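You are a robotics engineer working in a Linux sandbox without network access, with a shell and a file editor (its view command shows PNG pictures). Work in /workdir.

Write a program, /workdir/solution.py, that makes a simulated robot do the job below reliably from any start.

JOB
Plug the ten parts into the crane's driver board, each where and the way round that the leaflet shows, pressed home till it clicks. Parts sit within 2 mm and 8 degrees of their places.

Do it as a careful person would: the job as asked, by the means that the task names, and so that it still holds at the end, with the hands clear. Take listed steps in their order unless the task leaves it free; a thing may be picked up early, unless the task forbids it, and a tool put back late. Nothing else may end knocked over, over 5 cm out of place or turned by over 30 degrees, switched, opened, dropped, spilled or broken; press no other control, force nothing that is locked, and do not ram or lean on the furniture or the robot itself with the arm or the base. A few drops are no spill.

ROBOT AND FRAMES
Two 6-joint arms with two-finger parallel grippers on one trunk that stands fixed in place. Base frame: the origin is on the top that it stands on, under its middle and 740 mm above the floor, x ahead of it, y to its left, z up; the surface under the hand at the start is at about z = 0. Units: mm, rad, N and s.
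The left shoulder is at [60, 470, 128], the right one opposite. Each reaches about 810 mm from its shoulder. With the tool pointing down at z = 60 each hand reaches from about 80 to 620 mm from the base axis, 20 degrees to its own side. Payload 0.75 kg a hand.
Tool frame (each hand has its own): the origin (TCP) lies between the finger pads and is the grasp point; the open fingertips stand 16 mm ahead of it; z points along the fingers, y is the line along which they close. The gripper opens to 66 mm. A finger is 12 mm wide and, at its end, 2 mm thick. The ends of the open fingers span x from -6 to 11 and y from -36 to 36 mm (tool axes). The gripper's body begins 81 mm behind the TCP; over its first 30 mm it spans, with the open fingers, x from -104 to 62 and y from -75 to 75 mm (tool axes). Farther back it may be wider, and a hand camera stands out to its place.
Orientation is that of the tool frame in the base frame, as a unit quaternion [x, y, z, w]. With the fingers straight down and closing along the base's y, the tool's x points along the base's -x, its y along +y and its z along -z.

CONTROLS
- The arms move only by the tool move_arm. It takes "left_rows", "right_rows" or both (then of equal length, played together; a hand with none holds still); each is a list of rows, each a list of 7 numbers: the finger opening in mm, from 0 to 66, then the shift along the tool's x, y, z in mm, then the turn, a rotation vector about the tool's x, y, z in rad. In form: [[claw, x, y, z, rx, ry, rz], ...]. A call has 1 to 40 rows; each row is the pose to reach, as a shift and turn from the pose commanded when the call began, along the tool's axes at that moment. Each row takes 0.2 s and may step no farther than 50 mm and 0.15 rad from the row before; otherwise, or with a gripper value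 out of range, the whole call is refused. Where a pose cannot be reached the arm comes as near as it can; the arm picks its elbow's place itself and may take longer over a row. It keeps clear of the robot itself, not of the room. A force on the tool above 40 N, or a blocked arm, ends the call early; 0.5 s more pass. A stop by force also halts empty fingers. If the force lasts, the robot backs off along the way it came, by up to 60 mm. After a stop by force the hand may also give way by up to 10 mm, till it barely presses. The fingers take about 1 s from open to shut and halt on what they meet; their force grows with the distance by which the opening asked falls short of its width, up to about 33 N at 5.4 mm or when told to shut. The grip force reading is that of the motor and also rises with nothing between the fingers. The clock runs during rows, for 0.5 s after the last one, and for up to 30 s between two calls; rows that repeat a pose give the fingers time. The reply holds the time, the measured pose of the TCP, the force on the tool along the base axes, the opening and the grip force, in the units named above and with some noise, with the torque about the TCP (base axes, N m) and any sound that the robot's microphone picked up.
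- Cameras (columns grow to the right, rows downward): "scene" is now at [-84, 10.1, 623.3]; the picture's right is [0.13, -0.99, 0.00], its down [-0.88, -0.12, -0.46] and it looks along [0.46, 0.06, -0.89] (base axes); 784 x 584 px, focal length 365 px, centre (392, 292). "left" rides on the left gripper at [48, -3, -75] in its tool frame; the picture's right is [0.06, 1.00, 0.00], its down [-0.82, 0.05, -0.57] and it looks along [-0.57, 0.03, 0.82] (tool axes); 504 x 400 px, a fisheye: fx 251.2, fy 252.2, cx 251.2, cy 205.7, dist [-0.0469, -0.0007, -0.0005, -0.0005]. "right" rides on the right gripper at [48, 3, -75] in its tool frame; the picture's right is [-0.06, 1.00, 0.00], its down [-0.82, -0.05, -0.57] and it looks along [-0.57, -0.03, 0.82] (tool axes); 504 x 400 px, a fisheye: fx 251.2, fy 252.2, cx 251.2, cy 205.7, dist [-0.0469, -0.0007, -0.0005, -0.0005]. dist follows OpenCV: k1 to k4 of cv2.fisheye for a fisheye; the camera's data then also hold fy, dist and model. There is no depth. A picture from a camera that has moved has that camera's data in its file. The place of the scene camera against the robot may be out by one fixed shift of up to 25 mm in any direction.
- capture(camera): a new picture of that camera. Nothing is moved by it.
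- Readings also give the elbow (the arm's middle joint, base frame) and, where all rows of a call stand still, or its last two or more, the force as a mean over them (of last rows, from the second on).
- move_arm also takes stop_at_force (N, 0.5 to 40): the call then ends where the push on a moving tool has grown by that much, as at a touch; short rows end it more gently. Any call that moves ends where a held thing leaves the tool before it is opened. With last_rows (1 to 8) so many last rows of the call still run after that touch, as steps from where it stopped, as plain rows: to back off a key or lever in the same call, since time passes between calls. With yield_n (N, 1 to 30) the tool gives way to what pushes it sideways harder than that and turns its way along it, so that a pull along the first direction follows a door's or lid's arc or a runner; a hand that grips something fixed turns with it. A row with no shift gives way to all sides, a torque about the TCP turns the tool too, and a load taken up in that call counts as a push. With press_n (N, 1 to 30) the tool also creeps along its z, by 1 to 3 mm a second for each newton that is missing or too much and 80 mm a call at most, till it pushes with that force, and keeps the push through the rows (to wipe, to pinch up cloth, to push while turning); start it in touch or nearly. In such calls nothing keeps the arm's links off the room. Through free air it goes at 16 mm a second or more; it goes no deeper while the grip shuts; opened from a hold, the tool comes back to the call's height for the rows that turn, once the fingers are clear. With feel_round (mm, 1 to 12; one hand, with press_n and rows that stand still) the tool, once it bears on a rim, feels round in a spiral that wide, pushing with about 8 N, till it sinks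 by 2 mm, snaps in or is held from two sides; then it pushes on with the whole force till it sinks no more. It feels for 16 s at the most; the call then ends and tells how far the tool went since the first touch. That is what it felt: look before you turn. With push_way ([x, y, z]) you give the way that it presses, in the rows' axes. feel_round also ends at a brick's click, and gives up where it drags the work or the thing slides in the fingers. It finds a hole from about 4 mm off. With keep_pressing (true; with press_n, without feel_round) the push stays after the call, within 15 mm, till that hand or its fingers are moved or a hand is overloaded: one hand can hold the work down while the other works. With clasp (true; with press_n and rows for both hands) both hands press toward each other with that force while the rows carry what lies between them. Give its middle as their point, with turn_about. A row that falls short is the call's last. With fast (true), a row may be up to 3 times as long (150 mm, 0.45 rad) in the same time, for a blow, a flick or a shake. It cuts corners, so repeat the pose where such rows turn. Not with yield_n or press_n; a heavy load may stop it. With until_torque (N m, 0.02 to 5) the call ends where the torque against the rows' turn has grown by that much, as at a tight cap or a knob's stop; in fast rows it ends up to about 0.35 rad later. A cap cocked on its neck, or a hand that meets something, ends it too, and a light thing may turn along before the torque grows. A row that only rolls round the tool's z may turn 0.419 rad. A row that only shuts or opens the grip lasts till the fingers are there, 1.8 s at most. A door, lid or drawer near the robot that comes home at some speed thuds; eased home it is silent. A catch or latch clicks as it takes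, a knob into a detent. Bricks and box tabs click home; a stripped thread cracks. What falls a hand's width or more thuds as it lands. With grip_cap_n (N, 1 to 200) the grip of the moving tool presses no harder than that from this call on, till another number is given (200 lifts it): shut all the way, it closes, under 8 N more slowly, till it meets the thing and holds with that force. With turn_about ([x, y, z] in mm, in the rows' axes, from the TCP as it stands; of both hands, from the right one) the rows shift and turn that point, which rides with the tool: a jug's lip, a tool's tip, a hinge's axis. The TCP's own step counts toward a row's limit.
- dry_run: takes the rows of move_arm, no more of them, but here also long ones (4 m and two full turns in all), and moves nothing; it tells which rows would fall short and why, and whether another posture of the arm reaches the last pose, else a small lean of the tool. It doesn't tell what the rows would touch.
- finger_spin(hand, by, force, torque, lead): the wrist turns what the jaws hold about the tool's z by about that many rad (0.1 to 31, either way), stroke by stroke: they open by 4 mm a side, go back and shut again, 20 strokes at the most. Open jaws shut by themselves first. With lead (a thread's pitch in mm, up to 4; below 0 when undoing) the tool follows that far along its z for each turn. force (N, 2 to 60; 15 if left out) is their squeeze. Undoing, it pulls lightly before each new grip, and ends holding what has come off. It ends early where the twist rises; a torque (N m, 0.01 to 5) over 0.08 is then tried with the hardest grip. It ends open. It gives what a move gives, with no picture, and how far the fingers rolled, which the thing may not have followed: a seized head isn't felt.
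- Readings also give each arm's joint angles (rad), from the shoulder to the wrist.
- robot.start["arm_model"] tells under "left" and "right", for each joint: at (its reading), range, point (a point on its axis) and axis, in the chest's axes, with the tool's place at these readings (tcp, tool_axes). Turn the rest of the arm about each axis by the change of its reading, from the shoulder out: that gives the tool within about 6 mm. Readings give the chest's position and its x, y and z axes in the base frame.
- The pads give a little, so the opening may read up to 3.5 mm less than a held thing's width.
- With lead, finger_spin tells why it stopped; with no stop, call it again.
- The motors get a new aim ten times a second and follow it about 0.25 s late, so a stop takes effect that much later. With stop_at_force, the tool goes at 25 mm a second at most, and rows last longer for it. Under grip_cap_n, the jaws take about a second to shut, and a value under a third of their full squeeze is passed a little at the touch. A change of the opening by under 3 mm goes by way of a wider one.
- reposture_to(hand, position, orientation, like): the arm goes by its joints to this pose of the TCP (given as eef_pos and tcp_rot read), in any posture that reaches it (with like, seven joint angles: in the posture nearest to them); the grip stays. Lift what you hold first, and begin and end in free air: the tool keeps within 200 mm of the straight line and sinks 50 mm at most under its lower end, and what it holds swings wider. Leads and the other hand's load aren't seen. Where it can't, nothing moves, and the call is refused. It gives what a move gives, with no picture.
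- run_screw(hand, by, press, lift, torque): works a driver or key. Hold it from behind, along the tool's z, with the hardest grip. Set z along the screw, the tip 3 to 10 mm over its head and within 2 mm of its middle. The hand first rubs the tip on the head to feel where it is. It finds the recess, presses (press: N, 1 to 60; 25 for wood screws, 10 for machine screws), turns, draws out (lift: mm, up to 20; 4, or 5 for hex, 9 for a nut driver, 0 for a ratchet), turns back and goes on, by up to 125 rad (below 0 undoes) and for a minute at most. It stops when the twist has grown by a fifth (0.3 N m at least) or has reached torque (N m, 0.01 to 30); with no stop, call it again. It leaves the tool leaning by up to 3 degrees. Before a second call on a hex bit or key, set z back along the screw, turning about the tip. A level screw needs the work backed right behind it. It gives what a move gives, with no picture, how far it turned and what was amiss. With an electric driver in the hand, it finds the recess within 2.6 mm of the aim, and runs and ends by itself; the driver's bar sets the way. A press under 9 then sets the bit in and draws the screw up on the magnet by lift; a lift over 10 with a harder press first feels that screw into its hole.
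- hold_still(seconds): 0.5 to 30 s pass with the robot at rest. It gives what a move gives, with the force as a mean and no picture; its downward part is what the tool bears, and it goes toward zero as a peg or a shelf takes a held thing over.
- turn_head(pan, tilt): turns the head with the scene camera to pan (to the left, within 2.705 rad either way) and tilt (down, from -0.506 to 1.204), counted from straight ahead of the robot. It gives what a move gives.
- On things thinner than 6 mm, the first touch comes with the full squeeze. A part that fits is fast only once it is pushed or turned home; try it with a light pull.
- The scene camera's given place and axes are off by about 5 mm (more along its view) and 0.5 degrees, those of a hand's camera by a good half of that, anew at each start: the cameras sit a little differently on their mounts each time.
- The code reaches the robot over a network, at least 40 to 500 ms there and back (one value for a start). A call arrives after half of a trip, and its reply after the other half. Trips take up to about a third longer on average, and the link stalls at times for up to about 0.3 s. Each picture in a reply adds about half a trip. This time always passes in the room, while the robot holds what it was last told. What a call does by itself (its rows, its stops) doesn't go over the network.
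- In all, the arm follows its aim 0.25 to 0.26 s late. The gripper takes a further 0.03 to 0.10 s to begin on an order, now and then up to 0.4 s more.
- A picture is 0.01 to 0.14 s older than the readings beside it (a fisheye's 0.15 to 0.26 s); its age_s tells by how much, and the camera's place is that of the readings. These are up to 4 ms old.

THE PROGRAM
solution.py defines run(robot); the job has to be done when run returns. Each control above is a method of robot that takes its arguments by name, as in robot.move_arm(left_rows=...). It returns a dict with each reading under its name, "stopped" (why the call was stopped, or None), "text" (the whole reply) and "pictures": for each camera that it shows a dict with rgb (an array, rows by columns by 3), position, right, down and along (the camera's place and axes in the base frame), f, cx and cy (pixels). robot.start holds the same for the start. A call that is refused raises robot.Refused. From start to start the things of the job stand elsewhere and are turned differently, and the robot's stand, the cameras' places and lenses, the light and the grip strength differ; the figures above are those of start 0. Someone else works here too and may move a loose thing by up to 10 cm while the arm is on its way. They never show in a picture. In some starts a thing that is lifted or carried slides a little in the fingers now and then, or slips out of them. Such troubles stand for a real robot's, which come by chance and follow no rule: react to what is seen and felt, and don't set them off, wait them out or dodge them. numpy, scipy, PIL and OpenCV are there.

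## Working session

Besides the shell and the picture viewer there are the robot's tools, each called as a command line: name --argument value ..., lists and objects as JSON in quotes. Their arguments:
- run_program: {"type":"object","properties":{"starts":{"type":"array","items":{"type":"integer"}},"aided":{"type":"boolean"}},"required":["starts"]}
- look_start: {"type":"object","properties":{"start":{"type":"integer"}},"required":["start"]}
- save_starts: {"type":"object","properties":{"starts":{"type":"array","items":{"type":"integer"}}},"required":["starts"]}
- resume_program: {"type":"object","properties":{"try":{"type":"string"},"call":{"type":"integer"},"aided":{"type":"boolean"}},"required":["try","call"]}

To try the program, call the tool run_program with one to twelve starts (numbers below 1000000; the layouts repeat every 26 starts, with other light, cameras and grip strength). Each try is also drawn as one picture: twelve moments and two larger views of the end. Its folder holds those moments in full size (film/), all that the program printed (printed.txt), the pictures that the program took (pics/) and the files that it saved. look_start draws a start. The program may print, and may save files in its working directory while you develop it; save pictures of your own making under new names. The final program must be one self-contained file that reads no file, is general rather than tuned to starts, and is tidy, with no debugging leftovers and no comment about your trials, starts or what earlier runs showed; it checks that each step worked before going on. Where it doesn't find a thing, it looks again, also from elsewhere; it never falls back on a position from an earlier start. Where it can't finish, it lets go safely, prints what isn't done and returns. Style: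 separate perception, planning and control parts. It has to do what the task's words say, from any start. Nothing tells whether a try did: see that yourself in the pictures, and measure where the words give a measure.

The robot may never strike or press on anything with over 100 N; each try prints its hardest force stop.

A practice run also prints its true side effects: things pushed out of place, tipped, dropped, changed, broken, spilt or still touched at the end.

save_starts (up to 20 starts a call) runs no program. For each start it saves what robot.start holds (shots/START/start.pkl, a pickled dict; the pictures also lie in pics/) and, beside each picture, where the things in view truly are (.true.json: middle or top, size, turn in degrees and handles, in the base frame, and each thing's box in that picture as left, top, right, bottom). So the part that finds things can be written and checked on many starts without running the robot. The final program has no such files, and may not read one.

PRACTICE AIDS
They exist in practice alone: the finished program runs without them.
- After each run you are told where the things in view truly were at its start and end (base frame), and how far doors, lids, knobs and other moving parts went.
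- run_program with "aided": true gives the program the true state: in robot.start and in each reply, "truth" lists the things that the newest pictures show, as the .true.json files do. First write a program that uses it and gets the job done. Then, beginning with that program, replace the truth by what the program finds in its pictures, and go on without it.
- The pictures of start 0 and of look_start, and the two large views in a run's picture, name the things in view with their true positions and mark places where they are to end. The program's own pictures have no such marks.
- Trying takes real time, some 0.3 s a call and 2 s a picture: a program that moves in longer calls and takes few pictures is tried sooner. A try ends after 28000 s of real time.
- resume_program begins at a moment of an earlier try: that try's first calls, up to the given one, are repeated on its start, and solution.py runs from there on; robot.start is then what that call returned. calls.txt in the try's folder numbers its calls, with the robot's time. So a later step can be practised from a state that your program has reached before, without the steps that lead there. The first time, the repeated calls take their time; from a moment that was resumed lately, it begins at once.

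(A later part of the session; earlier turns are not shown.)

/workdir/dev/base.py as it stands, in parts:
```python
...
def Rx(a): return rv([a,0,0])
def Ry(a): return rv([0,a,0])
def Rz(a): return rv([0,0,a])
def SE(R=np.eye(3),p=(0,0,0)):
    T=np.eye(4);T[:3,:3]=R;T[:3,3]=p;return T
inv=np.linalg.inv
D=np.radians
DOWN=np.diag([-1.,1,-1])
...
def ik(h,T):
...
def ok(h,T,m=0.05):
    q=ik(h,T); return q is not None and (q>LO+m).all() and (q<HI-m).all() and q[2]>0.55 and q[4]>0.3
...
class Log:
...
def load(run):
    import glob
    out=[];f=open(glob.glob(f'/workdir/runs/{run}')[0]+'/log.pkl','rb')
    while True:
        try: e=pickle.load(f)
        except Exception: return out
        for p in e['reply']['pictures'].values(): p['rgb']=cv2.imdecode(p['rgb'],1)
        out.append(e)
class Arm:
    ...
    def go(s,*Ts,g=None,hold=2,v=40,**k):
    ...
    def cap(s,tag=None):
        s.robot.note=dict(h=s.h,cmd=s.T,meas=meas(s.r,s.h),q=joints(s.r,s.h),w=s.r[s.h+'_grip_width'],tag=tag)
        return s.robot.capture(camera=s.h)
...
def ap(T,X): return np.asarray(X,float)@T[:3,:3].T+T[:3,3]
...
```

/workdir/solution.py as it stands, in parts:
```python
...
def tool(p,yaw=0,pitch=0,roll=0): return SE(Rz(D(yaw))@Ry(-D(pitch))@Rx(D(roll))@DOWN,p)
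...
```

View /tmp/a.png

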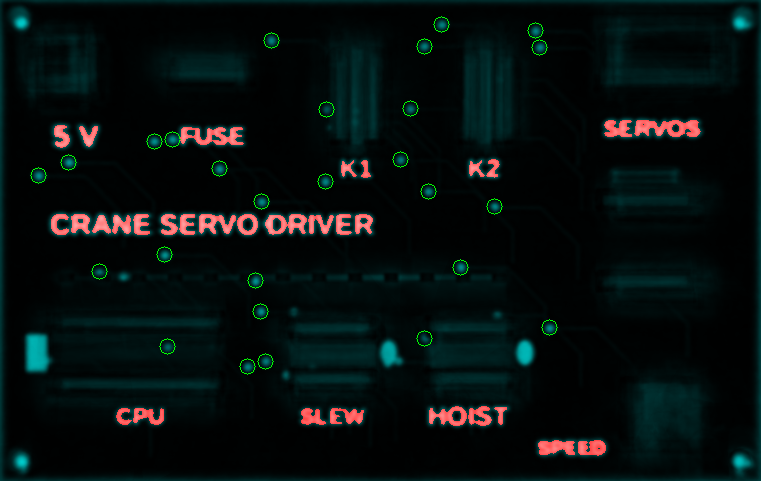

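```bash
cd /workdir; cat > src/00_head.py <<'E'
"""Plug the ten parts into the crane's driver board, in the leaflet's order.

The file has five parts:
  geometry     small helpers for poses
  models       the shapes of the parts, the board and the hand, and the arm's kinematics
  perception   finding the board, the parts and the fingers in pictures; calibration
  planning     clearance checks, grasps, and regrasps for parts that lie the wrong way
  control      arm motion, picking, placing, plugging, and the job as a whole
Lengths are in mm and angles in rad. A pose is a 4 x 4 matrix; `a_in_b` maps a's points to b.
"""
import base64
import heapq
import itertools
import zlib
from dataclasses import dataclass, field

import cv2
import numpy as np
from scipy.spatial.transform import Rotation

cv2.setNumThreads(1)

# ======================================================================================
# Geometry
# ======================================================================================

DEG = np.pi / 180
EYE = np.eye(3)
X, Y, Z = EYE


def rot(vector):
    """The rotation matrix of a rotation vector."""
    return cv2.Rodrigues(np.asarray(vector, float))[0]


def rotvec(matrix):
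    return Rotation.from_matrix(matrix[:3, :3]).as_rotvec()


def turn_angle(a, b):
    """The angle between the orientations of two poses or rotation matrices."""
    return np.arccos(np.clip((np.sum(a[:3, :3] * b[:3, :3]) - 1) / 2, -1, 1))


def pose(turn=EYE, shift=(0, 0, 0)):
    out = np.eye(4)
    out[:3, :3], out[:3, 3] = turn, shift
    return out


def invert(frame):
    return pose(frame[:3, :3].T, -frame[:3, :3].T @ frame[:3, 3])


def apply(frame, points):
    return np.asarray(points) @ frame[:3, :3].T + frame[:3, 3]


def shifted(frame, shift):
    return pose(frame[:3, :3], frame[:3, 3] + shift)


def nudge(step):
    """The pose of a six-vector: shift, then rotation vector."""
    return pose(rot(step[3:6]), step[:3])


def difference(a, b):
    """The six-vector that takes pose a to pose b, in a's axes."""
    step = invert(a) @ b
    return np.r_[step[:3, 3], rotvec(step)]


def norm(vectors):
    return np.sqrt(np.sum(np.square(vectors), -1))


def unit(vectors):
    return vectors / (norm(vectors)[..., None] + 1e-12)


def swing(a, b):
    """The least rotation that takes direction a to direction b."""
    axis = np.cross(a, b)
    if norm(axis) < 1e-6:
        axis = 1e-9 * np.cross(a, EYE[np.argmin(np.abs(a))])
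    return rot(axis / norm(axis) * np.arctan2(norm(axis), a @ b))


def heading(vector):
    return np.arctan2(vector[1], vector[0])


def wrap(angle):
    return (angle + np.pi) % (2 * np.pi) - np.pi


def box_corners(low, high):
    return np.array(list(itertools.product(*zip(low, high))), float)


def box_distance(points, low, high):
    """Signed distance from points to an axis-aligned box."""
    beyond = np.maximum(low - points, points - high)
    return norm(np.maximum(beyond, 0)) + np.minimum(beyond.max(-1), 0)


def peak_offset(before, at, after):
    """Where between its neighbours a sampled maximum lies."""
    return np.clip(0.5 * (before - after) / np.minimum(before - 2 * at + after, -1e-9), -1, 1)
E
cat > src/12_arm_model.py <<'E'


# ---- The arm -------------------------------------------------------------------------

TOOL_DOWN = np.diag([-1.0, 1.0, -1.0])


class Kinematics:
    """A six-joint arm with a ball wrist. Its roll joints count anticlockwise on both arms."""

    def __init__(self, start, side):
        model = {key: np.array(value) for key, value in start["arm_model"][side].items()}
        used = [0, 1, 3, 4, 5, 6]
        shoulder, elbow, wrist = model["point"][[1, 3, 5]]
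        self.shoulder = shoulder + start["chest position"]
        self.upper, self.fore = norm(elbow - shoulder), norm(wrist - elbow)
        self.hand = norm(model["tcp"] - wrist)
        self.crank = np.arcsin((elbow - shoulder) @ np.cross(model["axis"][1], Z) / self.upper)
        self.crank -= model["at"][1]
        self.low, self.high = model["range"][used].T + np.array([[0.08], [-0.08]])
        self.low[2], self.low[4] = self.crank + 0.42, 0.3  # keep off the two singular postures

    def links(self, q):
        """Elbow, wrist and tool pose at the joint angles q."""
        turn = rot(Z * q[0])
        lean = q[1] + self.crank
        elbow = self.shoulder + turn @ [self.upper * np.sin(lean), 0, self.upper * np.cos(lean)]
        turn = turn @ rot(Y * (q[1] + q[2]))
        wrist = elbow + turn[:, 2] * self.fore
        turn = turn @ rot(Z * q[3]) @ rot(Y * q[4]) @ rot(Z * q[5])
        return elbow, wrist, pose(turn, wrist + turn[:, 2] * self.hand)

    def forward(self, q):
        return self.links(q)[2]

    def inverse(self, tool):
        """Joint angles with the elbow up; the arm is straight where the pose is too far."""
        wrist = tool[:3, 3] - self.hand * tool[:3, 2] - self.shoulder
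        cosine = (wrist @ wrist - self.upper ** 2 - self.fore ** 2) / (2 * self.upper * self.fore)
        bend = np.arccos(np.clip(cosine, -1, 1))
        lean = np.arctan2(norm(wrist[:2]), wrist[2])
        lean -= np.arctan2(self.fore * np.sin(bend), self.upper + self.fore * np.cos(bend))
        rest = (rot(Z * heading(wrist)) @ rot(Y * (lean + bend))).T @ tool[:3, :3]
        return np.array([heading(wrist), lean - self.crank, bend + self.crank, heading(rest[:, 2]),
                         np.arccos(np.clip(rest[2, 2], -1, 1)), np.arctan2(rest[2, 1], -rest[2, 0])])

    def allows(self, q):
        return bool(np.all(q > self.low) and np.all(q < self.high))
E
python3 - <<'E'
import textwrap,zlib,base64,numpy as np,cv2
b=open('dev/print.b64').read()
dots=[(15.39, 53.87), (38.84, 52.27), (-27.2, 49.92), (11.01, 48.49), (39.97, 48.22), (7.55, 32.83), (-51.81, 25.21), (-56.47, 24.7), (5.08, 20.08), (-77.78, 19.46), (-40.18, 17.8), (-85.37, 16.14), (-13.7, 14.65), (12.06, 12.18), (-29.6, 9.57), (28.65, 8.43), (-53.85, -3.72), (20.18, -6.76), (-31.15, -10.21), (-29.81, -17.83), (42.37, -21.97), (-28.58, -30.27), (-33.08, -31.63)]
s='''

# ---- The board (x along its print, z up from the printed face) -------------------------

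BOARD_TOP = 14.0  # over the table
BOARD_HALF = np.array([95.0, 60.0])
PLATE = (np.array([-110.0, -75.0, -BOARD_TOP]), np.array([110.0, 75.0, -10.0]))
PRINT_SCALE = 4  # pixels per mm
PRINTED_WORDS = (  # one bit per pixel, deflated
'''+'\n'.join('    "%s"'%l for l in textwrap.wrap(b,92))+''')
WORD_PATCHES = [(62, 28), (74, 28), (-76, 26), (-41, 26), (26, 18), (-6, 18), (-76, 4), (-63, 4),
                (-49, 4), (-36, 4), (-22, 4), (-8, 4), (17, -44), (27, -44), (-60, -44),
                (-12, -44), (48, -52)]
PRINTED_DOTS = [
'''+'\n'.join('    '+l.replace(';',', ') for l in textwrap.wrap(', '.join('(%.2f;%.2f)'%d for d in dots),86))+''']
'''
open('src/11_board_model.py','w').write(s)
E
cat > src/20_picture.py <<'E'


# ======================================================================================
# Perception
# ======================================================================================

class Picture:
    """One picture with its lens. `pose` is the best known pose of the camera."""

    def __init__(self, data):
        self.rgb = np.ascontiguousarray(data["rgb"])
        self.focal = np.array([data["f"], data.get("fy", data["f"])])
        self.centre = np.array([data["cx"], data["cy"]])
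        self.bend = np.r_[np.array(data["dist"])[::-1], 1] if data.get("model") == "fisheye" else None
        axes = np.array([data["right"], data["down"], data["along"]]).T
        self.read_pose = pose(rot(rotvec(axes)), data["position"])
        self.pose = self.read_pose
        self.hidden = np.zeros(self.rgb.shape[:2], np.uint8)  # where the own fingers are

    def pixels(self, points):
        """Where points in the camera's frame show."""
        if self.bend is None:
            return points[..., :2] / np.maximum(points[..., 2:], 1e-3) * self.focal + self.centre
        off_axis = norm(points[..., :2]) + 1e-9
        angle = np.arctan2(off_axis, points[..., 2])
        scale = angle * np.polyval(self.bend, np.minimum(angle, 1.5) ** 2) / off_axis
        return points[..., :2] * scale[..., None] * self.focal + self.centre

    def rays(self, pixels):
        """The directions of pixels in the camera's frame."""
        flat = (np.asarray(pixels, float) - self.centre) / self.focal
        radius = norm(flat)
        angle = np.arctan(radius)
        if self.bend is not None:
            for _ in range(7):
                angle = radius / np.polyval(self.bend, angle ** 2)
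        return np.concatenate([unit(flat) * np.sin(angle)[..., None], np.cos(angle)[..., None]], -1)

    def on_level(self, pixels, height):
        """Where the rays of pixels meet the level plane at that height."""
        rays = self.rays(pixels) @ self.pose[:3, :3].T
        return self.pose[:3, 3] + rays * (height - self.pose[2, 3]) / np.minimum(rays[..., 2:], -1e-3)

    def shows(self, pixels, border=2):
        """Which pixels lie inside the picture's frame and circle, and clear of the fingers."""
        size = np.array(self.rgb.shape[1::-1])
        inside = np.all((pixels > border) & (pixels < size - 1 - border), -1)
        if self.bend is not None:
            inside &= norm((pixels - self.centre) / self.focal) < 0.97
        at = np.clip(np.rint(pixels), 0, size - 1).astype(int)
        return inside & (self.hidden[at[..., 1], at[..., 0]] == 0)

    def motion(self, thing_in_camera, points):
        """Pixels of a thing's points, and how they move with a nudge of the thing (n x 2 x 6)."""
        seen = apply(thing_in_camera, points)
        pixels = self.pixels(seen)
        slide = (self.pixels(seen[:, None] + 0.01 * thing_in_camera[:3, :3].T) - pixels[:, None]) * 100
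        slide = slide.transpose(0, 2, 1)
        return pixels, np.concatenate([slide, np.cross(points[:, None], slide)], 2)


def sample(image, pixels, how=cv2.INTER_LINEAR):
    """Image values at an (n x m x 2) array of pixels."""
    return cv2.remap(image, pixels.astype(np.float32), None, how, borderMode=cv2.BORDER_REPLICATE)
E
cat > src/22_board.py <<'E'


# ---- The board -----------------------------------------------------------------------

class BoardFinder:
    """Measures the board's pose in a picture by its white print."""

    MARGIN = 30  # mm round the board in flattened views

    def __init__(self):
        width, height = (2 * BOARD_HALF * PRINT_SCALE + 1).astype(int)
        bits = np.unpackbits(np.frombuffer(zlib.decompress(base64.b64decode(PRINTED_WORDS)), np.uint8))
        ink = np.pad(bits[:width * height].reshape(height, width), self.MARGIN * PRINT_SCALE)
        ink = ink.astype(np.float32)
        rows, columns = np.indices(ink.shape)
        for column, row in self._cell(np.array(PRINTED_DOTS)):
            ink += 0.8 * np.clip(PRINT_SCALE + 0.5 - np.hypot(columns - column, rows - row), 0, 1)
        self.ink = cv2.GaussianBlur(ink, (0, 0), 1.8)
        self.marks = ([(np.array(at, float), (7, 3.5)) for at in WORD_PATCHES]
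                      + [(np.array(at), (2.5, 2.5)) for at in PRINTED_DOTS])

    def _cell(self, points):
        return (points * [1, -1] + BOARD_HALF + self.MARGIN) * PRINT_SCALE

    @staticmethod
    def _flatten(picture, grey, board_in_camera, centre, half, scale=PRINT_SCALE):
        """The bright strokes of a piece of the board, as seen from straight above."""
        xs, ys = (np.arange(-round(h * scale), round(h * scale) + 1) / scale for h in half)
        grid = np.stack(np.broadcast_arrays(centre[0] + xs[None], centre[1] - ys[:, None], 0), -1)
        flat = sample(grey, picture.pixels(apply(board_in_camera, grid)), cv2.INTER_CUBIC)
        return cv2.morphologyEx(flat, cv2.MORPH_TOPHAT, np.ones((int(5 * scale) | 1,) * 2, np.uint8))

    def _match(self, picture, grey, board_in_camera, marks, reach, least):
        """Board points, their pixels and their match scores."""
        found = []
        for at, half in marks:
            size = tuple(2 * round(h * PRINT_SCALE) + 1 for h in half)
            template = cv2.getRectSubPix(self.ink, size, tuple(self._cell(at)))
            flat = self._flatten(picture, grey, board_in_camera, at, np.add(half, reach))
            scores = cv2.matchTemplate(flat, template, cv2.TM_CCOEFF_NORMED)
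            _, best, _, (i, j) = cv2.minMaxLoc(scores)
            if best > least and flat.max() > 12 and 0 < min(i, j) and max(i, j) < len(scores) - 1:
                cell = np.array([i + peak_offset(*scores[j, i - 1:i + 2]),
                                 j + peak_offset(*scores[j - 1:j + 2, i])])
                seen = at + (cell - len(scores) // 2) * [1, -1] / PRINT_SCALE
                found.append([*at, 0, *picture.pixels(apply(board_in_camera, [*seen, 0])), best])
        found = np.reshape(found, (-1, 6))
        return found[:, :3], found[:, 3:5], found[:, 5]

    def search(self, picture, board_in_camera):
        """A rough pose near the guess, within the margin and some degrees, and its score."""
        grey = picture.rgb.min(2).astype(np.float32)
        edge = self.MARGIN * PRINT_SCALE
        template = cv2.GaussianBlur(self.ink, (0, 0), 5)[edge:-edge:PRINT_SCALE, edge:-edge:PRINT_SCALE]
        best = (-1, board_in_camera)
        for turn, depth in itertools.product(np.arange(-9, 10, 3) * DEG, (0.94, 1, 1.06)):
            guess = pose(board_in_camera[:3, :3] @ rot(Z * turn), board_in_camera[:3, 3] * depth)
            flat = self._flatten(picture, grey, guess, (0, 0), BOARD_HALF + self.MARGIN, 1)
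            scores = cv2.matchTemplate(cv2.GaussianBlur(flat, (0, 0), 1), template, cv2.TM_CCOEFF_NORMED)
            _, score, _, (i, j) = cv2.minMaxLoc(scores)
            if score > best[0]:
                best = (score, guess @ pose(shift=(i - self.MARGIN, self.MARGIN - j, 0)))
        return best[1], best[0]

    def measure(self, picture, guess, doubt=(5, 3 * DEG), blocks=(), reach=6):
        """The board's pose in the camera, with the points and pixels that bear it out, or None.

        `doubt` tells how far the camera may be from the guess, `blocks` are boxes (pose on the
        board, low corner, high corner) that may hide the print.
        """
        grey = picture.rgb.min(2).astype(np.float32)
        trust = np.repeat(0.15 / np.array(doubt), 3)
        board_in_camera = guess
        corners = np.array([[[*(at + np.multiply(half, side)), 0] for side in
                             ((-1, -1), (-1, 1), (1, -1), (1, 1), (0, 0))] for at, half in self.marks])
        for radius, least in ((reach, 0.62), (1.5, 0.7), (1, 0.75)):
            clear = picture.shows(picture.pixels(apply(board_in_camera, corners)), 0)
            for frame, low, high in blocks:
                clear &= ~hidden_by(apply(invert(frame), corners.reshape(-1, 3)),
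                                    invert(board_in_camera @ frame)[:3, 3], [low], [high]).reshape(-1, 5)
            marks = [mark for mark, free in zip(self.marks, clear.all(1))
                     if free and (radius < 3.5 or mark[1][0] > 3)]
            points, pixels, scores = self._match(picture, grey, board_in_camera, marks, radius, least)
            if len(points) < 3:
                return None
            for spread in np.geomspace(2 * radius, 0.25 * radius, 7):
                shown, motion = picture.motion(board_in_camera, points)
                miss = norm(pixels - shown)
                weight = np.repeat((scores - 0.5) * 2.5 / np.hypot(1, miss / spread), 2)
                camera = invert(board_in_camera)
                lever = np.block([[EYE, np.cross(EYE, camera[:3, 3]).T], [0 * EYE, EYE]])
                back = lever @ difference(board_in_camera, guess)
                step = np.linalg.lstsq(np.r_[motion.reshape(-1, 6) * weight[:, None], lever * trust[:, None]],
                                       np.r_[(pixels - shown).ravel() * weight, back * trust], rcond=None)[0]
                board_in_camera = board_in_camera @ nudge(step)
        good = miss < 0.5
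        if good.sum() < max(4, 0.6 * len(good)):
            return None
        return board_in_camera, points[good], pixels[good]


def rough_board(picture):
    """The board's pose from the largest green patch, up to a half turn, or None."""
    red, green, blue = cv2.GaussianBlur(picture.rgb, (0, 0), 1).astype(float).transpose(2, 0, 1)
    mask = ((green > 1.35 * red + 5) & (green > 1.05 * blue)).astype(np.uint8)
    mask = cv2.morphologyEx(mask, cv2.MORPH_CLOSE, np.ones((3, 3), np.uint8))
    outlines = cv2.findContours(mask, cv2.RETR_EXTERNAL, cv2.CHAIN_APPROX_NONE)[0]
    for outline in sorted(outlines, key=cv2.contourArea, reverse=True)[:3]:
        points = picture.on_level(outline[:, 0], BOARD_TOP)[:, :2].astype(np.float32)
        centre, size, angle = cv2.minAreaRect(points)
        if np.allclose(sorted(size, reverse=True), 2 * BOARD_HALF, atol=22):
            return pose(rot(Z * (angle + 90 * (size[1] > size[0])) * DEG), [*centre, BOARD_TOP])
    return None
E
cat > src/10_shapes.py <<'E'


def hidden_by(points, eye, lows, highs):
    """Which points have one of the axis-aligned boxes between them and the eye."""
    rate = 1 / (eye - points + 1e-9)[:, None]
    first = (np.asarray(lows) - points[:, None]) * rate
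    second = (np.asarray(highs) - points[:, None]) * rate
    enter = np.maximum(np.minimum(first, second).max(2), 0)
    leave = np.minimum(np.maximum(first, second).min(2), 1)
    return np.any(enter < leave, 1)
E
cat > dev/build.py <<'E'
import glob,sys
def source(): return ''.join(open(f).read() for f in sorted(glob.glob('/workdir/src/*.py')))
open('/workdir/dev/sol.py','w').write(source())
E
python3 dev/build.py; cat > /tmp/a.py <<'E'
import sys; sys.path.insert(0,'/workdir/dev')
import base,pickle,time,json
from sol import *
bf=BoardFinder()
C=pickle.load(open('dev/C10b.pkl','rb'))
E=[e for e in base.load('005_start10') if e['call']=='capture']
B=pose(rot(-Z*np.pi/2),[360,225,14]);o=[]
t=time.time()
for e,c in zip(E,C):
    p=Picture(e['reply']['pictures']['left']); g,s=bf.search(p,invert(p.pose)@B); r=bf.measure(p,g)
    o.append([s,len(r[1]),np.median(norm(p.pixels(apply(r[0],r[1]))-r[2])),*difference(c,r[0])*[1,1,1,57,57,57]])
o=np.array(o);print(o.mean(0),o.std(0),o.min(0),(time.time()-t)/len(E))
for st in range(26):
    s=pickle.load(open(f'shots/{st}/start.pkl','rb')); b=rough_board(Picture(s['pictures']['scene']))
    t=[t for t in json.load(open(f'shots/{st}/pics/000_scene.true.json'))['things'] if 'socketed' in t['name']][0]
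    p=Picture(s['pictures']['left']); 
    if b is None: print(st,None); continue
    R=[bf.search(p,invert(p.pose)@b@pose(rot(Z*a))) for a in (0,np.pi)]; R.sort(key=lambda r:-r[1]); r=bf.measure(p,R[0][0])
    print(st,b[:2,3]-t['centre'][:2],round(R[0][1],2),round(R[1][1],2),r and (len(r[1]),(difference(pose(B[:3,:3],[*t['centre'][:2],14]),p.pose@r[0])*[1,1,1,57,57,57]).round(1)))
E
python3 /tmp/a.py
```

```text
[ 0.56 32.22  0.07  0.   -0.01  0.03  0.03  0.01 -0.  ] [0.1  5.53 0.02 0.03 0.03 0.07 0.1  0.06 0.02] [ 0.24 17.    0.04 -0.09 -0.06 -0.11 -0.14 -0.09 -0.04] 0.20982269181145563
0 [0.81 4.16] 0.58 0.18 (36, array([ -7.9, -10.2,   6.8,  -1.3,   1.3,   3.3]))
1 [-4.16  1.13] 0.61 0.18 (32, array([10. , -1.1, -3.6,  0.4, -1.6,  0.4]))
2 [21.08  8.27] 0.6 0.19 (35, array([ 6.6,  1. ,  5.3,  0.3, -0.6, -0.2]))
3 [-10.01  10.65] 0.53 0.2 (31, array([-11.2,   9.5,   3.1,   1. ,   2.3,  -2.2]))
4 [-4.67  3.25] 0.57 0.17 (32, array([ 17.7, -10.5,   1.4,   0.2,  -1.9,   2.2]))
5 [11.92 -2.25] 0.51 0.14 (31, array([-13.1,   9. ,  19.8,   1. ,   3.6,  -2.1]))
6 [7.92 6.87] 0.56 0.19 (36, array([  0.2, -22.6,   2.7,  -3.9,  -1.4,   3.7]))
7 [-11.99   3.66] 0.53 0.2 (37, array([-4. , -1.1,  8.4,  0.1,  0.9,  2.7]))
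8 [5.37 7.41] 0.57 0.18 (31, array([-3.4,  5.9, 12.5,  0.7,  1.5, -1. ]))
9 [9.99 6.19] 0.48 0.24 (34, array([ 1.2, -9.7,  6.2, -2.4, -1.3, -1.5]))
10 [11.54 14.09] 0.56 0.17 (37, array([ -7.3, -11.4,   4.2,  -1.5,   0.7,   1.9]))
11 [ 3.26 14.89] 0.57 0.19 (35, array([-8.1,  3.9, 13.7,  1. ,  2.5,  0.5]))
12 [ 5.04 -8.65] 0.48 0.2 (29, array([ 14.9, -16.6,   5. ,  -3.1,  -4.2,   1.6]))
13 [ 5.47 -7.86] 0.57 0.19 (29, array([-7.8,  2.6,  5.6, -0.8,  0.9, -1.4]))
14 [-2.52  9.1 ] 0.55 0.2 (35, array([-5.7,  5. , -3.1, -2.6,  0.1, -4. ]))
15 [10.02 -3.28] 0.57 0.19 (36, array([ 16.3, -11.3,   1.3,  -0.6,  -2.5,   4.8]))
16 [3.67 0.14] 0.59 0.16 (26, array([-3.9,  3.1, 18.6,  1.9,  2.2,  0.6]))
17 [ 1.84 -6.18] 0.62 0.21 (27, array([-5.5, 13.9,  6.6,  1.5,  0.8, -1.2]))
18 [12.35 12.4 ] 0.67 0.17 (24, array([-2.4, -3.6, -0.6, -1.7, -0.2, -1. ]))
19 [8.52 7.63] 0.47 0.22 (28, array([2.6, 2.9, 5.4, 0.8, 0.4, 2.6]))
20 [28.16 14.18] 0.54 0.21 (29, array([-5.3,  1.2,  7.1, -0. ,  1.2, -0.9]))
21 [ 9.16 -1.61] 0.45 0.21 (32, array([ 7.3,  5.6,  7.4,  3.2, -0.4,  2.1]))
22 [ 7.7  16.02] 0.6 0.19 (32, array([-16.9,  17.4,   7.8,   1.3,   4.1,  -2.6]))
23 [-5.2  -1.41] 0.58 0.2 (36, array([-15.7,  -0.3,   9.4,  -0.4,   3. ,   1.3]))
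24 [ 0.1 -0.7] 0.53 0.23 (19, array([ 8.4, 29.4,  5.3,  0.4, -0.4,  4.6]))
25 [ 9.31 16.58] 0.58 0.19 (37, array([11.5, -2.7,  2.7, -0.3, -2.1,  0. ]))
```

```bash
cd /workdir; cat > solution.py <<'E'
import sys; sys.path.insert(0,'/workdir/dev')
from base import *
def tool(p,yaw=0,pitch=0,roll=0): return SE(Rz(D(yaw))@Ry(-D(pitch))@Rx(D(roll))@DOWN,p)
def run(robot):
    st=int(os.getcwd().split('start')[-1]); robot=Log(robot)
    A={h:Arm(robot,h) for h in ('left','right')}
    home={'left':tool([300,480,200],0),'right':tool([280,-350,200],40)}
    b=np.array([t for t in robot.start['truth'] if 'socketed' in t['name']][0]['centre'])
    rng=np.random.default_rng(st)
    A['right'].go(home['right'])
    for h,a in A.items():
        Ts=[]
        while len(Ts)<22:
            T=tool([rng.uniform(150,450),rng.uniform(-50,380) if h=='left' else rng.uniform(-120,260),rng.uniform(80,170)],rng.uniform(-180,180),rng.uniform(-45,60),rng.uniform(-45,45))
            d=ap(inv(T),b)-[48,0,-75]; n=np.linalg.norm(d); cam=ap(T,[48,0,-75])
            P=ap(T,[[x,y,z] for x in (-104,62) for y in (-75,75) for z in (-81,-130)]+[[0,0,-240]])
            if ok(h,T) and n<300 and d@[-.3,0,.954]/n>0.95 and cam[2]/n>0.6 and P[:,2].min()>70 and (P[:,0]-0.6*P[:,2]).max()<470 and P[:,0].min()>90: Ts.append(T)
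        Ts.sort(key=lambda T:ik(h,T)[5])
        for T in Ts: a.go(T); a.cap('board')
        for g in (66,50,35,20,10,0,66):
            a.go(tool([350,-20 if h=='left' else -60,80],-60 if h=='left' else 60),g=g); a.cap('finger')
        a.go(home[h])
    L,R=A['left'],A['right']
    if st in (7,14):
        R.go(tool([345,75,55],90,50))
        for g in (20,):
            for yaw in (90,45,0,-45,-90,-135,-180):
                L.go(tool([345,165,52],yaw),g=g); L.cap('pair'); R.cap('pair')
    else:
        T=tool([357,195,55],0); L.go(T,g=0)
        for z in range(50,8,-3):
            T=tool([357,195,z],0); L.go(T); L.cap('touch')
            if L.r['stopped'] or abs(L.r['left_ft_force'][2])>22: break
        L.go(tool([357,195,70],0))
E
```

```text
(no output)
```

run_program --starts '[10,5,7,14]' --aided true

```text
start 10: the program ran to its end; ended at 171 s after 143 calls; force stops 0; side effects: none; picture: runs/006_start10/film.png
truly, at the start (base frame, mm): processor module middle [313.0, -5.0, 15.0], turned -91.0 degrees; amplifier module middle [146.0, -33.0, 12.0], turned 33.0 degrees; amplifier module middle [458.0, 66.0, 18.0], turned -92.0 degrees; display module middle [242.0, -100.0, 11.0], turned 74.0 degrees; plug-in relay middle [455.0, -247.0, 14.0], turned -47.0 degrees; plug-in relay middle [445.0, 0.0, 20.0], turned -162.0 degrees; flat fuse middle [224.0, 27.0, 3.0], turned 128.0 degrees; short terminal plug middle [275.0, 89.0, 11.0], turned 41.0 degrees; long terminal plug middle [495.0, -25.0, 11.0], turned 141.0 degrees; speed knob middle [491.0, -194.0, 8.0], turned 22.0 degrees; antistatic parts board middle [360.0, -35.0, 6.0], turned -90.0 degrees; socketed circuit board middle [360.0, 225.0, 17.0], turned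 -90.0 degrees; blue club t-shirt middle [305.0, -315.0, 31.0], its own corners (two of the hem, then the upper outer ends) [[301.0, -311.0, 31.0], [307.0, -329.0, 1.0], [326.0, -258.0, 1.0], [361.0, -409.0, 1.0]], the middle of its top edge [374.0, -319.0, 2.0], 19% lying open; leaflet middle [628.0, 131.0, 133.0], turned -89.0 degrees
truly, at the end (base frame, mm): processor module middle [313.0, -5.0, 15.0], turned -91.0 degrees; amplifier module middle [146.0, -33.0, 12.0], turned 33.0 degrees; amplifier module middle [458.0, 66.0, 18.0], turned -92.0 degrees; display module middle [242.0, -100.0, 11.0], turned 74.0 degrees; plug-in relay middle [455.0, -247.0, 14.0], turned -47.0 degrees; plug-in relay middle [445.0, 0.0, 20.0], turned -162.0 degrees; flat fuse middle [224.0, 27.0, 3.0], turned 128.0 degrees; short terminal plug middle [275.0, 89.0, 11.0], turned 41.0 degrees; long terminal plug middle [495.0, -25.0, 11.0], turned 141.0 degrees; speed knob middle [491.0, -194.0, 8.0], turned 22.0 degrees; socketed circuit board middle [360.0, 225.0, 17.0], turned -90.0 degrees; blue club t-shirt middle [305.0, -315.0, 31.0], its own corners (two of the hem, then the upper outer ends) [[301.0, -311.0, 31.0], [307.0, -329.0, 1.0], [326.0, -258.0, 1.0], [361.0, -409.0, 1.0]], the middle of its top edge [374.0, -319.0, 2.0], 19% lying open; antistatic parts board middle [360.0, -35.0, 6.0], turned -90.0 degrees; leaflet middle [628.0, 131.0, 133.0], turned -89.0 degrees

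start 5: the program ran to its end; ended at 182 s after 145 calls; force stops 0; side effects: none; picture: runs/006_start5/film.png
truly, at the start (base frame, mm): processor module middle [486.0, -51.0, 9.0], turned -100.0 degrees; amplifier module middle [208.0, 48.0, 12.0], turned -72.0 degrees; amplifier module middle [439.0, -237.0, 12.0], turned 159.0 degrees; display module middle [290.0, -188.0, 8.0], turned -19.0 degrees; plug-in relay middle [540.0, -110.0, 14.0], turned 178.0 degrees; plug-in relay middle [463.0, 99.0, 7.0], turned -146.0 degrees; flat fuse middle [404.0, -25.0, 9.0], turned -112.0 degrees; short terminal plug middle [393.0, 52.0, 17.0], turned 123.0 degrees; long terminal plug middle [135.0, -43.0, 11.0], turned -36.0 degrees; speed knob middle [319.0, -87.0, 14.0], turned 138.0 degrees; antistatic parts board middle [360.0, -35.0, 6.0], turned -90.0 degrees; socketed circuit board middle [360.0, 225.0, 17.0], turned -90.0 degrees; blue club t-shirt middle [305.0, -315.0, 31.0], its own corners (two of the hem, then the upper outer ends) [[301.0, -311.0, 31.0], [307.0, -329.0, 1.0], [326.0, -258.0, 1.0], [361.0, -409.0, 1.0]], the middle of its top edge [373.0, -320.0, 2.0], 19% lying open; leaflet middle [623.0, 165.0, 133.0], turned -90.0 degrees
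truly, at the end (base frame, mm): processor module middle [486.0, -51.0, 9.0], turned -100.0 degrees; amplifier module middle [208.0, 48.0, 12.0], turned -72.0 degrees; amplifier module middle [439.0, -237.0, 12.0], turned 159.0 degrees; display module middle [290.0, -188.0, 8.0], turned -19.0 degrees; plug-in relay middle [540.0, -110.0, 14.0], turned 178.0 degrees; plug-in relay middle [463.0, 99.0, 7.0], turned -146.0 degrees; flat fuse middle [404.0, -25.0, 9.0], turned -112.0 degrees; short terminal plug middle [393.0, 52.0, 17.0], turned 123.0 degrees; long terminal plug middle [135.0, -43.0, 11.0], turned -36.0 degrees; speed knob middle [319.0, -87.0, 14.0], turned 138.0 degrees; socketed circuit board middle [360.0, 225.0, 17.0], turned -90.0 degrees; blue club t-shirt middle [305.0, -315.0, 31.0], its own corners (two of the hem, then the upper outer ends) [[301.0, -311.0, 31.0], [307.0, -329.0, 1.0], [326.0, -258.0, 1.0], [361.0, -409.0, 1.0]], the middle of its top edge [373.0, -320.0, 2.0], 19% lying open; antistatic parts board middle [360.0, -35.0, 6.0], turned -90.0 degrees; leaflet middle [623.0, 165.0, 133.0], turned -90.0 degrees

start 7: the program ran to its end; ended at 166 s after 141 calls; force stops 0; side effects: none; picture: runs/006_start7/film.png
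truly, at the start (base frame, mm): processor module middle [459.0, -208.0, 9.0], turned -132.0 degrees; amplifier module middle [315.0, -91.0, 18.0], turned 68.0 degrees; amplifier module middle [208.0, -125.0, 12.0], turned -90.0 degrees; display module middle [304.0, -156.0, 11.0], turned 136.0 degrees; plug-in relay middle [258.0, 69.0, 20.0], turned 87.0 degrees; plug-in relay middle [401.0, -124.0, 20.0], turned -24.0 degrees; flat fuse middle [326.0, 60.0, 9.0], turned -44.0 degrees; short terminal plug middle [224.0, -38.0, 11.0], turned 7.0 degrees; long terminal plug middle [169.0, -52.0, 11.0], turned -21.0 degrees; speed knob middle [404.0, 77.0, 14.0], turned 12.0 degrees; antistatic parts board middle [360.0, -35.0, 6.0], turned -90.0 degrees; socketed circuit board middle [360.0, 225.0, 17.0], turned -90.0 degrees; blue club t-shirt middle [305.0, -315.0, 31.0], its own corners (two of the hem, then the upper outer ends) [[301.0, -311.0, 31.0], [307.0, -329.0, 1.0], [326.0, -258.0, 1.0], [361.0, -409.0, 1.0]], the middle of its top edge [373.0, -320.0, 2.0], 19% lying open; leaflet middle [614.0, 107.0, 133.0], turned -94.0 degrees
truly, at the end (base frame, mm): amplifier module middle [315.0, -91.0, 18.0], turned 68.0 degrees; amplifier module middle [208.0, -125.0, 12.0], turned -90.0 degrees; display module middle [304.0, -156.0, 11.0], turned 136.0 degrees; plug-in relay middle [258.0, 69.0, 20.0], turned 87.0 degrees; plug-in relay middle [401.0, -124.0, 20.0], turned -24.0 degrees; flat fuse middle [326.0, 60.0, 9.0], turned -44.0 degrees; short terminal plug middle [224.0, -38.0, 11.0], turned 7.0 degrees; long terminal plug middle [169.0, -52.0, 11.0], turned -21.0 degrees; speed knob middle [404.0, 77.0, 14.0], turned 12.0 degrees; socketed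 circuit board middle [360.0, 225.0, 17.0], turned -90.0 degrees; antistatic parts board middle [360.0, -35.0, 6.0], turned -90.0 degrees; leaflet middle [614.0, 107.0, 133.0], turned -94.0 degrees; blue club t-shirt middle [305.0, -315.0, 31.0], its own corners (two of the hem, then the upper outer ends) [[301.0, -311.0, 31.0], [307.0, -329.0, 1.0], [326.0, -258.0, 1.0], [361.0, -409.0, 1.0]], the middle of its top edge [373.0, -320.0, 2.0], 19% lying open

start 14: the program ran to its end; ended at 182 s after 141 calls; force stops 0; side effects: none; picture: runs/006_start14/film.png
truly, at the start (base frame, mm): processor module middle [293.0, -47.0, 15.0], turned -178.0 degrees; amplifier module middle [226.0, 83.0, 12.0], turned -130.0 degrees; amplifier module middle [307.0, -209.0, 12.0], turned -9.0 degrees; display module middle [216.0, 23.0, 8.0], turned -154.0 degrees; plug-in relay middle [262.0, -111.0, 20.0], turned -154.0 degrees; plug-in relay middle [239.0, -180.0, 14.0], turned -166.0 degrees; flat fuse middle [375.0, -86.0, 9.0], turned 85.0 degrees; short terminal plug middle [199.0, -46.0, 11.0], turned -60.0 degrees; long terminal plug middle [401.0, -142.0, 17.0], turned 26.0 degrees; speed knob middle [487.0, 142.0, 8.0], turned -93.0 degrees; blue club t-shirt middle [305.0, -315.0, 31.0], its own corners (two of the hem, then the upper outer ends) [[301.0, -311.0, 31.0], [307.0, -329.0, 1.0], [326.0, -258.0, 1.0], [361.0, -409.0, 1.0]], the middle of its top edge [373.0, -320.0, 2.0], 19% lying open; antistatic parts board middle [360.0, -35.0, 6.0], turned -90.0 degrees; socketed circuit board middle [360.0, 225.0, 17.0], turned -90.0 degrees; leaflet middle [617.0, 99.0, 133.0], turned -91.0 degrees
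truly, at the end (base frame, mm): processor module middle [293.0, -47.0, 15.0], turned -178.0 degrees; amplifier module middle [226.0, 83.0, 12.0], turned -130.0 degrees; amplifier module middle [307.0, -209.0, 12.0], turned -9.0 degrees; display module middle [216.0, 23.0, 8.0], turned -154.0 degrees; plug-in relay middle [262.0, -111.0, 20.0], turned -154.0 degrees; plug-in relay middle [239.0, -180.0, 14.0], turned -166.0 degrees; flat fuse middle [375.0, -86.0, 9.0], turned 85.0 degrees; short terminal plug middle [199.0, -46.0, 11.0], turned -60.0 degrees; long terminal plug middle [401.0, -142.0, 17.0], turned 26.0 degrees; speed knob middle [487.0, 142.0, 8.0], turned -93.0 degrees; socketed circuit board middle [360.0, 225.0, 17.0], turned -90.0 degrees; antistatic parts board middle [360.0, -35.0, 6.0], turned -90.0 degrees; leaflet middle [617.0, 99.0, 133.0], turned -91.0 degrees; blue club t-shirt middle [305.0, -315.0, 31.0], its own corners (two of the hem, then the upper outer ends) [[301.0, -311.0, 31.0], [307.0, -329.0, 1.0], [326.0, -258.0, 1.0], [361.0, -409.0, 1.0]], the middle of its top edge [373.0, -320.0, 2.0], 19% lying open
```

```bash
cd /workdir; cat > dev/cal0.py <<'E'
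import sys; sys.path.insert(0,'/workdir/dev')
import base,pickle,time,json,os
from sol import *
from scipy.optimize import least_squares
bf=BoardFinder()
def getobs(run):
    f=f'/workdir/dev/obs_{run}.pkl'
    if os.path.exists(f): return pickle.load(open(f,'rb'))
    L=base.load(run); B=pose(rot(-Z*np.pi/2),[360,225,14]); O=[]; last={}
    for e in L:
        if e['call']=='move_arm': last=e['reply']
        if e['call']=='capture':
            h=e['note']['h'];p=Picture(e['reply']['pictures'][h]); g,s=bf.search(p,invert(p.pose)@B); r=bf.measure(p,g)
            O.append((e['note'],p,r,last))
    pickle.dump((L[0]['reply'],O),open(f,'wb')); return L[0]['reply'],O
def calib(s,O,h,idx,verbose=True):
    K=Kinematics(s,h); B=pose(rot(-Z*np.pi/2),[360,225,14])
    XX=[invert(n['meas'])@p.pose for n,p,r,_ in O if n['h']==h]
    X0=pose(Rotation.from_matrix([x[:3,:3] for x in XX]).mean().as_matrix(),np.mean([x[:3,3] for x in XX],0))
    V=[(K.inverse(p.pose@invert(X0)),p,r) for n,p,r,_ in O if n['h']==h and r and n['tag']=='board' and len(r[1])>12]
    def grav(q):
        z=lambda q:(lambda e,w,t:0.8*e[2]+w[2]+1.0*(t[2,3]-100*t[2,2]))(*K.links(q))
        return np.array([(z(q+1e-4*v)-z(q))/1e-4 for v in np.eye(6)])/[1,800,600,100,100,1]
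    G=[grav(q) for q,_,_ in V]
    def tool(x,q,g=None):
        g=grav(q) if g is None else g
        S=pose(shift=K.shoulder)
        return S@pose(rot(x[21:24]),x[18:21]*100)@invert(S)@K.forward(q+x[:6]+x[12:18]*g+x[24:30]*(q-[0,0,1.5,0,1.5,0]))
    mount=lambda x:X0@pose(rot(x[9:12]),x[6:9]*100)
    def res(x): return np.concatenate([(p.pixels(apply(invert(tool(x,q,g)@mount(x))@B,r[1]))-r[2]).ravel() for (q,p,r),g in zip(V,G)])
    idx=list(idx)
    def full(y): x=np.zeros(30);x[idx]=y;return x
    o=least_squares(lambda y:np.r_[res(full(y)),y*20],np.zeros(len(idx))); x=full(o.x)
    if verbose: print(h,len(V),'rms',res(x).std().round(2),[a for a in (x*1e3).round().astype(int).reshape(-1,6).tolist() if any(a)])
    return (lambda cam:tool(x,K.inverse(cam@invert(X0)))),mount(x),X0
if __name__=='__main__':
  for st in (10,5,7,14):
    s,O=getobs(f'006_start{st}'); print(st,[len(r[1]) if r else 0 for n,p,r,_ in O if n['tag']=='board'])
    for h in ('left','right'):
        for idx in (range(12),range(18),range(24),[*range(18),*range(24,30)]): X0=calib(s,O,h,idx)[2]
        print('   X0',X0[:3,3],rotvec(X0).round(4).tolist())
E
time python3 dev/cal0.py
```

```text
10 [33, 39, 39, 40, 34, 37, 32, 35, 38, 39, 40, 30, 40, 25, 34, 40, 36, 33, 27, 40, 38, 36, 34, 26, 21, 0, 36, 17, 0, 15, 13, 6, 9, 24, 11, 17, 22, 17, 29, 20, 21, 18, 29, 33]
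left 22 rms 1.07 [[-18, 12, 6, 20, -31, 13], [9, 45, 9, 4, -6, 6]]
left 22 rms 0.67 [[-18, -19, 5, 20, -37, 12], [4, 22, 30, 3, -5, 9], [0, -13, -13, -16, -6, 0]]
left 22 rms 0.22 [[-3, -3, -5, 21, -27, 15], [5, 29, 9, 1, -6, 11], [0, -1, -2, 0, 0, 0], [-59, -4, -53, 0, 5, -3]]
left 22 rms 0.45 [[-9, 21, -2, 20, -28, 11], [1, 13, 34, 2, -4, 10], [0, 31, -14, -6, -7, 0], [12, 44, 3, -7, 0, 0]]
   X0 [ 47.64  -3.1  -75.58] [-0.4907, -0.4614, 1.4601]
right 17 rms 0.39 [[0, 6, -3, -25, 29, -6], [10, -21, -47, 0, 9, -6]]
right 17 rms 0.32 [[0, 13, 6, -25, 29, -5], [13, -25, -44, -1, 9, -7], [0, 4, 9, -8, -5, 0]]
right 17 rms 0.2 [[5, 17, 18, -24, 28, -3], [12, -27, -47, -2, 8, -5], [0, -1, 13, -11, -7, 0], [84, -16, -35, 24, -5, 5]]
right 17 rms 0.31 [[5, 3, 9, -24, 28, -5], [13, -24, -48, -1, 8, -8], [0, -4, 11, -25, -7, 0], [-4, -5, 2, 14, 2, 0]]
   X0 [ 47.31   3.21 -75.33] [-0.4691, -0.4984, 1.574]
5 [35, 37, 37, 36, 38, 30, 35, 40, 35, 37, 34, 32, 30, 38, 36, 26, 33, 31, 36, 39, 27, 36, 36, 37, 20, 32, 26, 38, 31, 36, 24, 29, 12, 37, 28, 19, 30, 36, 34, 36, 24, 37, 39, 40]
left 22 rms 1.34 [[11, 7, 12, -51, -34, -7], [30, -11, 65, -1, 1, -25]]
left 22 rms 0.72 [[11, -15, 9, -51, -38, -9], [21, -35, 82, -5, 5, -20], [0, -7, -11, -20, -1, 0]]
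left 22 rms 0.21 [[8, -1, 2, -50, -33, -9], [18, -28, 70, -6, 6, -16], [0, 1, 1, 1, 1, 0], [-57, 21, -49, -4, 2, 8]]
left 22 rms 0.49 [[19, -24, 30, -50, -29, -11], [17, -40, 91, -4, 7, -18], [0, -15, 16, -2, -13, 0], [13, -2, 4, -9, 6, 0]]
   X0 [ 47.71  -2.73 -75.6 ] [-0.4896, -0.4615, 1.4597]
right 21 rms 0.38 [[4, 8, 2, -32, 21, -17], [-14, -1, 20, -1, 7, -8]]
right 21 rms 0.29 [[4, 16, -18, -32, 21, -16], [-11, -8, 25, -3, 6, -9], [0, 4, -16, -5, -6, 0]]
right 21 rms 0.2 [[5, -6, 1, -32, 27, -14], [-9, 14, 0, -1, 5, -8], [0, -1, -4, 2, 1, 0], [50, 14, -49, -7, 0, 5]]
right 21 rms 0.27 [[5, 26, -42, -32, 26, -16], [-12, -3, 20, -2, 6, -8], [0, 14, -40, -18, -10, 0], [-1, 12, 8, 10, 9, 0]]
   X0 [ 47.66   2.53 -75.53] [-0.4689, -0.498, 1.5753]
7 [37, 29, 33, 40, 40, 28, 38, 21, 36, 35, 40, 32, 38, 31, 33, 39, 38, 38, 38, 35, 37, 33, 40, 38, 38, 35, 20, 35, 32, 34, 30, 32, 36, 39, 38, 39, 39, 24, 34, 35, 36, 29, 40, 40]
left 22 rms 0.4 [[-1, 10, 8, -5, -18, 29], [21, -24, -26, 7, -9, 17]]
left 22 rms 0.32 [[-2, 1, 8, -5, -19, 29], [24, -33, -18, 6, -10, 15], [0, -3, -2, -7, -4, 0]]
left 22 rms 0.26 [[1, 8, 4, -4, -16, 30], [25, -28, -24, 6, -11, 15], [0, 1, 0, -1, 0, 0], [-25, 2, -41, -2, -6, 1]]
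left 22 rms 0.3 [[1, -2, 11, -5, -18, 30], [25, -36, -17, 5, -10, 15], [0, -7, 2, -4, -3, 0], [4, -4, 0, -1, 0, 0]]
   X0 [ 47.49  -2.75 -75.59] [-0.4898, -0.461, 1.459]
right 22 rms 0.42 [[17, 11, -6, -51, -5, -20], [-10, -36, 34, -8, 10, -12]]
right 22 rms 0.35 [[18, 36, -45, -51, 0, -20], [-10, -27, 30, -6, 10, -12], [0, 12, -30, -4, 3, 0]]
right 22 rms 0.3 [[6, -1, -25, -51, 3, -21], [-9, -16, 14, -6, 10, -13], [0, 6, -15, 2, 3, 0], [-26, 36, -38, -18, 11, 6]]
right 22 rms 0.34 [[22, 53, -62, -51, -3, -20], [-9, -28, 35, -5, 10, -12], [0, 26, -46, -7, 0, 0], [-4, 7, -2, -1, 0, 0]]
   X0 [ 47.45   2.81 -75.75] [-0.4695, -0.4989, 1.5725]
14 [27, 36, 29, 25, 33, 39, 40, 37, 37, 33, 37, 39, 40, 40, 37, 37, 35, 31, 37, 27, 38, 33, 33, 30, 40, 24, 31, 17, 30, 32, 19, 34, 26, 25, 29, 23, 38, 32, 35, 32, 33, 35, 38, 40]
left 22 rms 1.2 [[-26, 16, 4, 42, -32, -51], [-34, 26, -91, 1, 26, -25]]
left 22 rms 0.66 [[-26, -15, 7, 41, -35, -50], [-28, -1, -63, 0, 24, -28], [0, -11, -6, -20, -10, 0]]
left 22 rms 0.3 [[-7, 4, -2, 43, -30, -45], [-25, 10, -77, -1, 22, -25], [0, 2, 2, -5, -4, 0], [-70, -14, -36, -2, 3, -7]]
left 22 rms 0.51 [[-21, -16, 16, 42, -28, -50], [-28, -3, -62, -1, 25, -27], [0, -12, 8, -7, -15, 0], [10, -1, 4, -7, 5, 0]]
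   X0 [ 47.26  -2.92 -75.2 ] [-0.4903, -0.4615, 1.4597]
right 22 rms 0.26 [[-6, 7, 3, 10, -3, -14], [-4, -24, -33, -5, 8, -9]]
right 22 rms 0.26 [[-6, 10, 5, 10, -2, -15], [-5, -21, -36, -5, 8, -9], [0, 1, 4, 1, 0, 0]]
right 22 rms 0.21 [[-1, -4, 5, 10, 0, -14], [-5, -17, -38, -4, 8, -8], [0, 0, 5, 3, 1, 0], [26, -13, -42, -8, 2, -1]]
right 22 rms 0.25 [[-8, 16, -4, 10, -1, -15], [-5, -23, -34, -5, 8, -9], [0, 8, -5, 2, 0, 0], [1, 6, 1, -1, 0, 1]]
   X0 [ 47.65   3.15 -75.65] [-0.4692, -0.4987, 1.5744]
real	1m11.376s
user	1m18.479s
sys	0m0.688s
```

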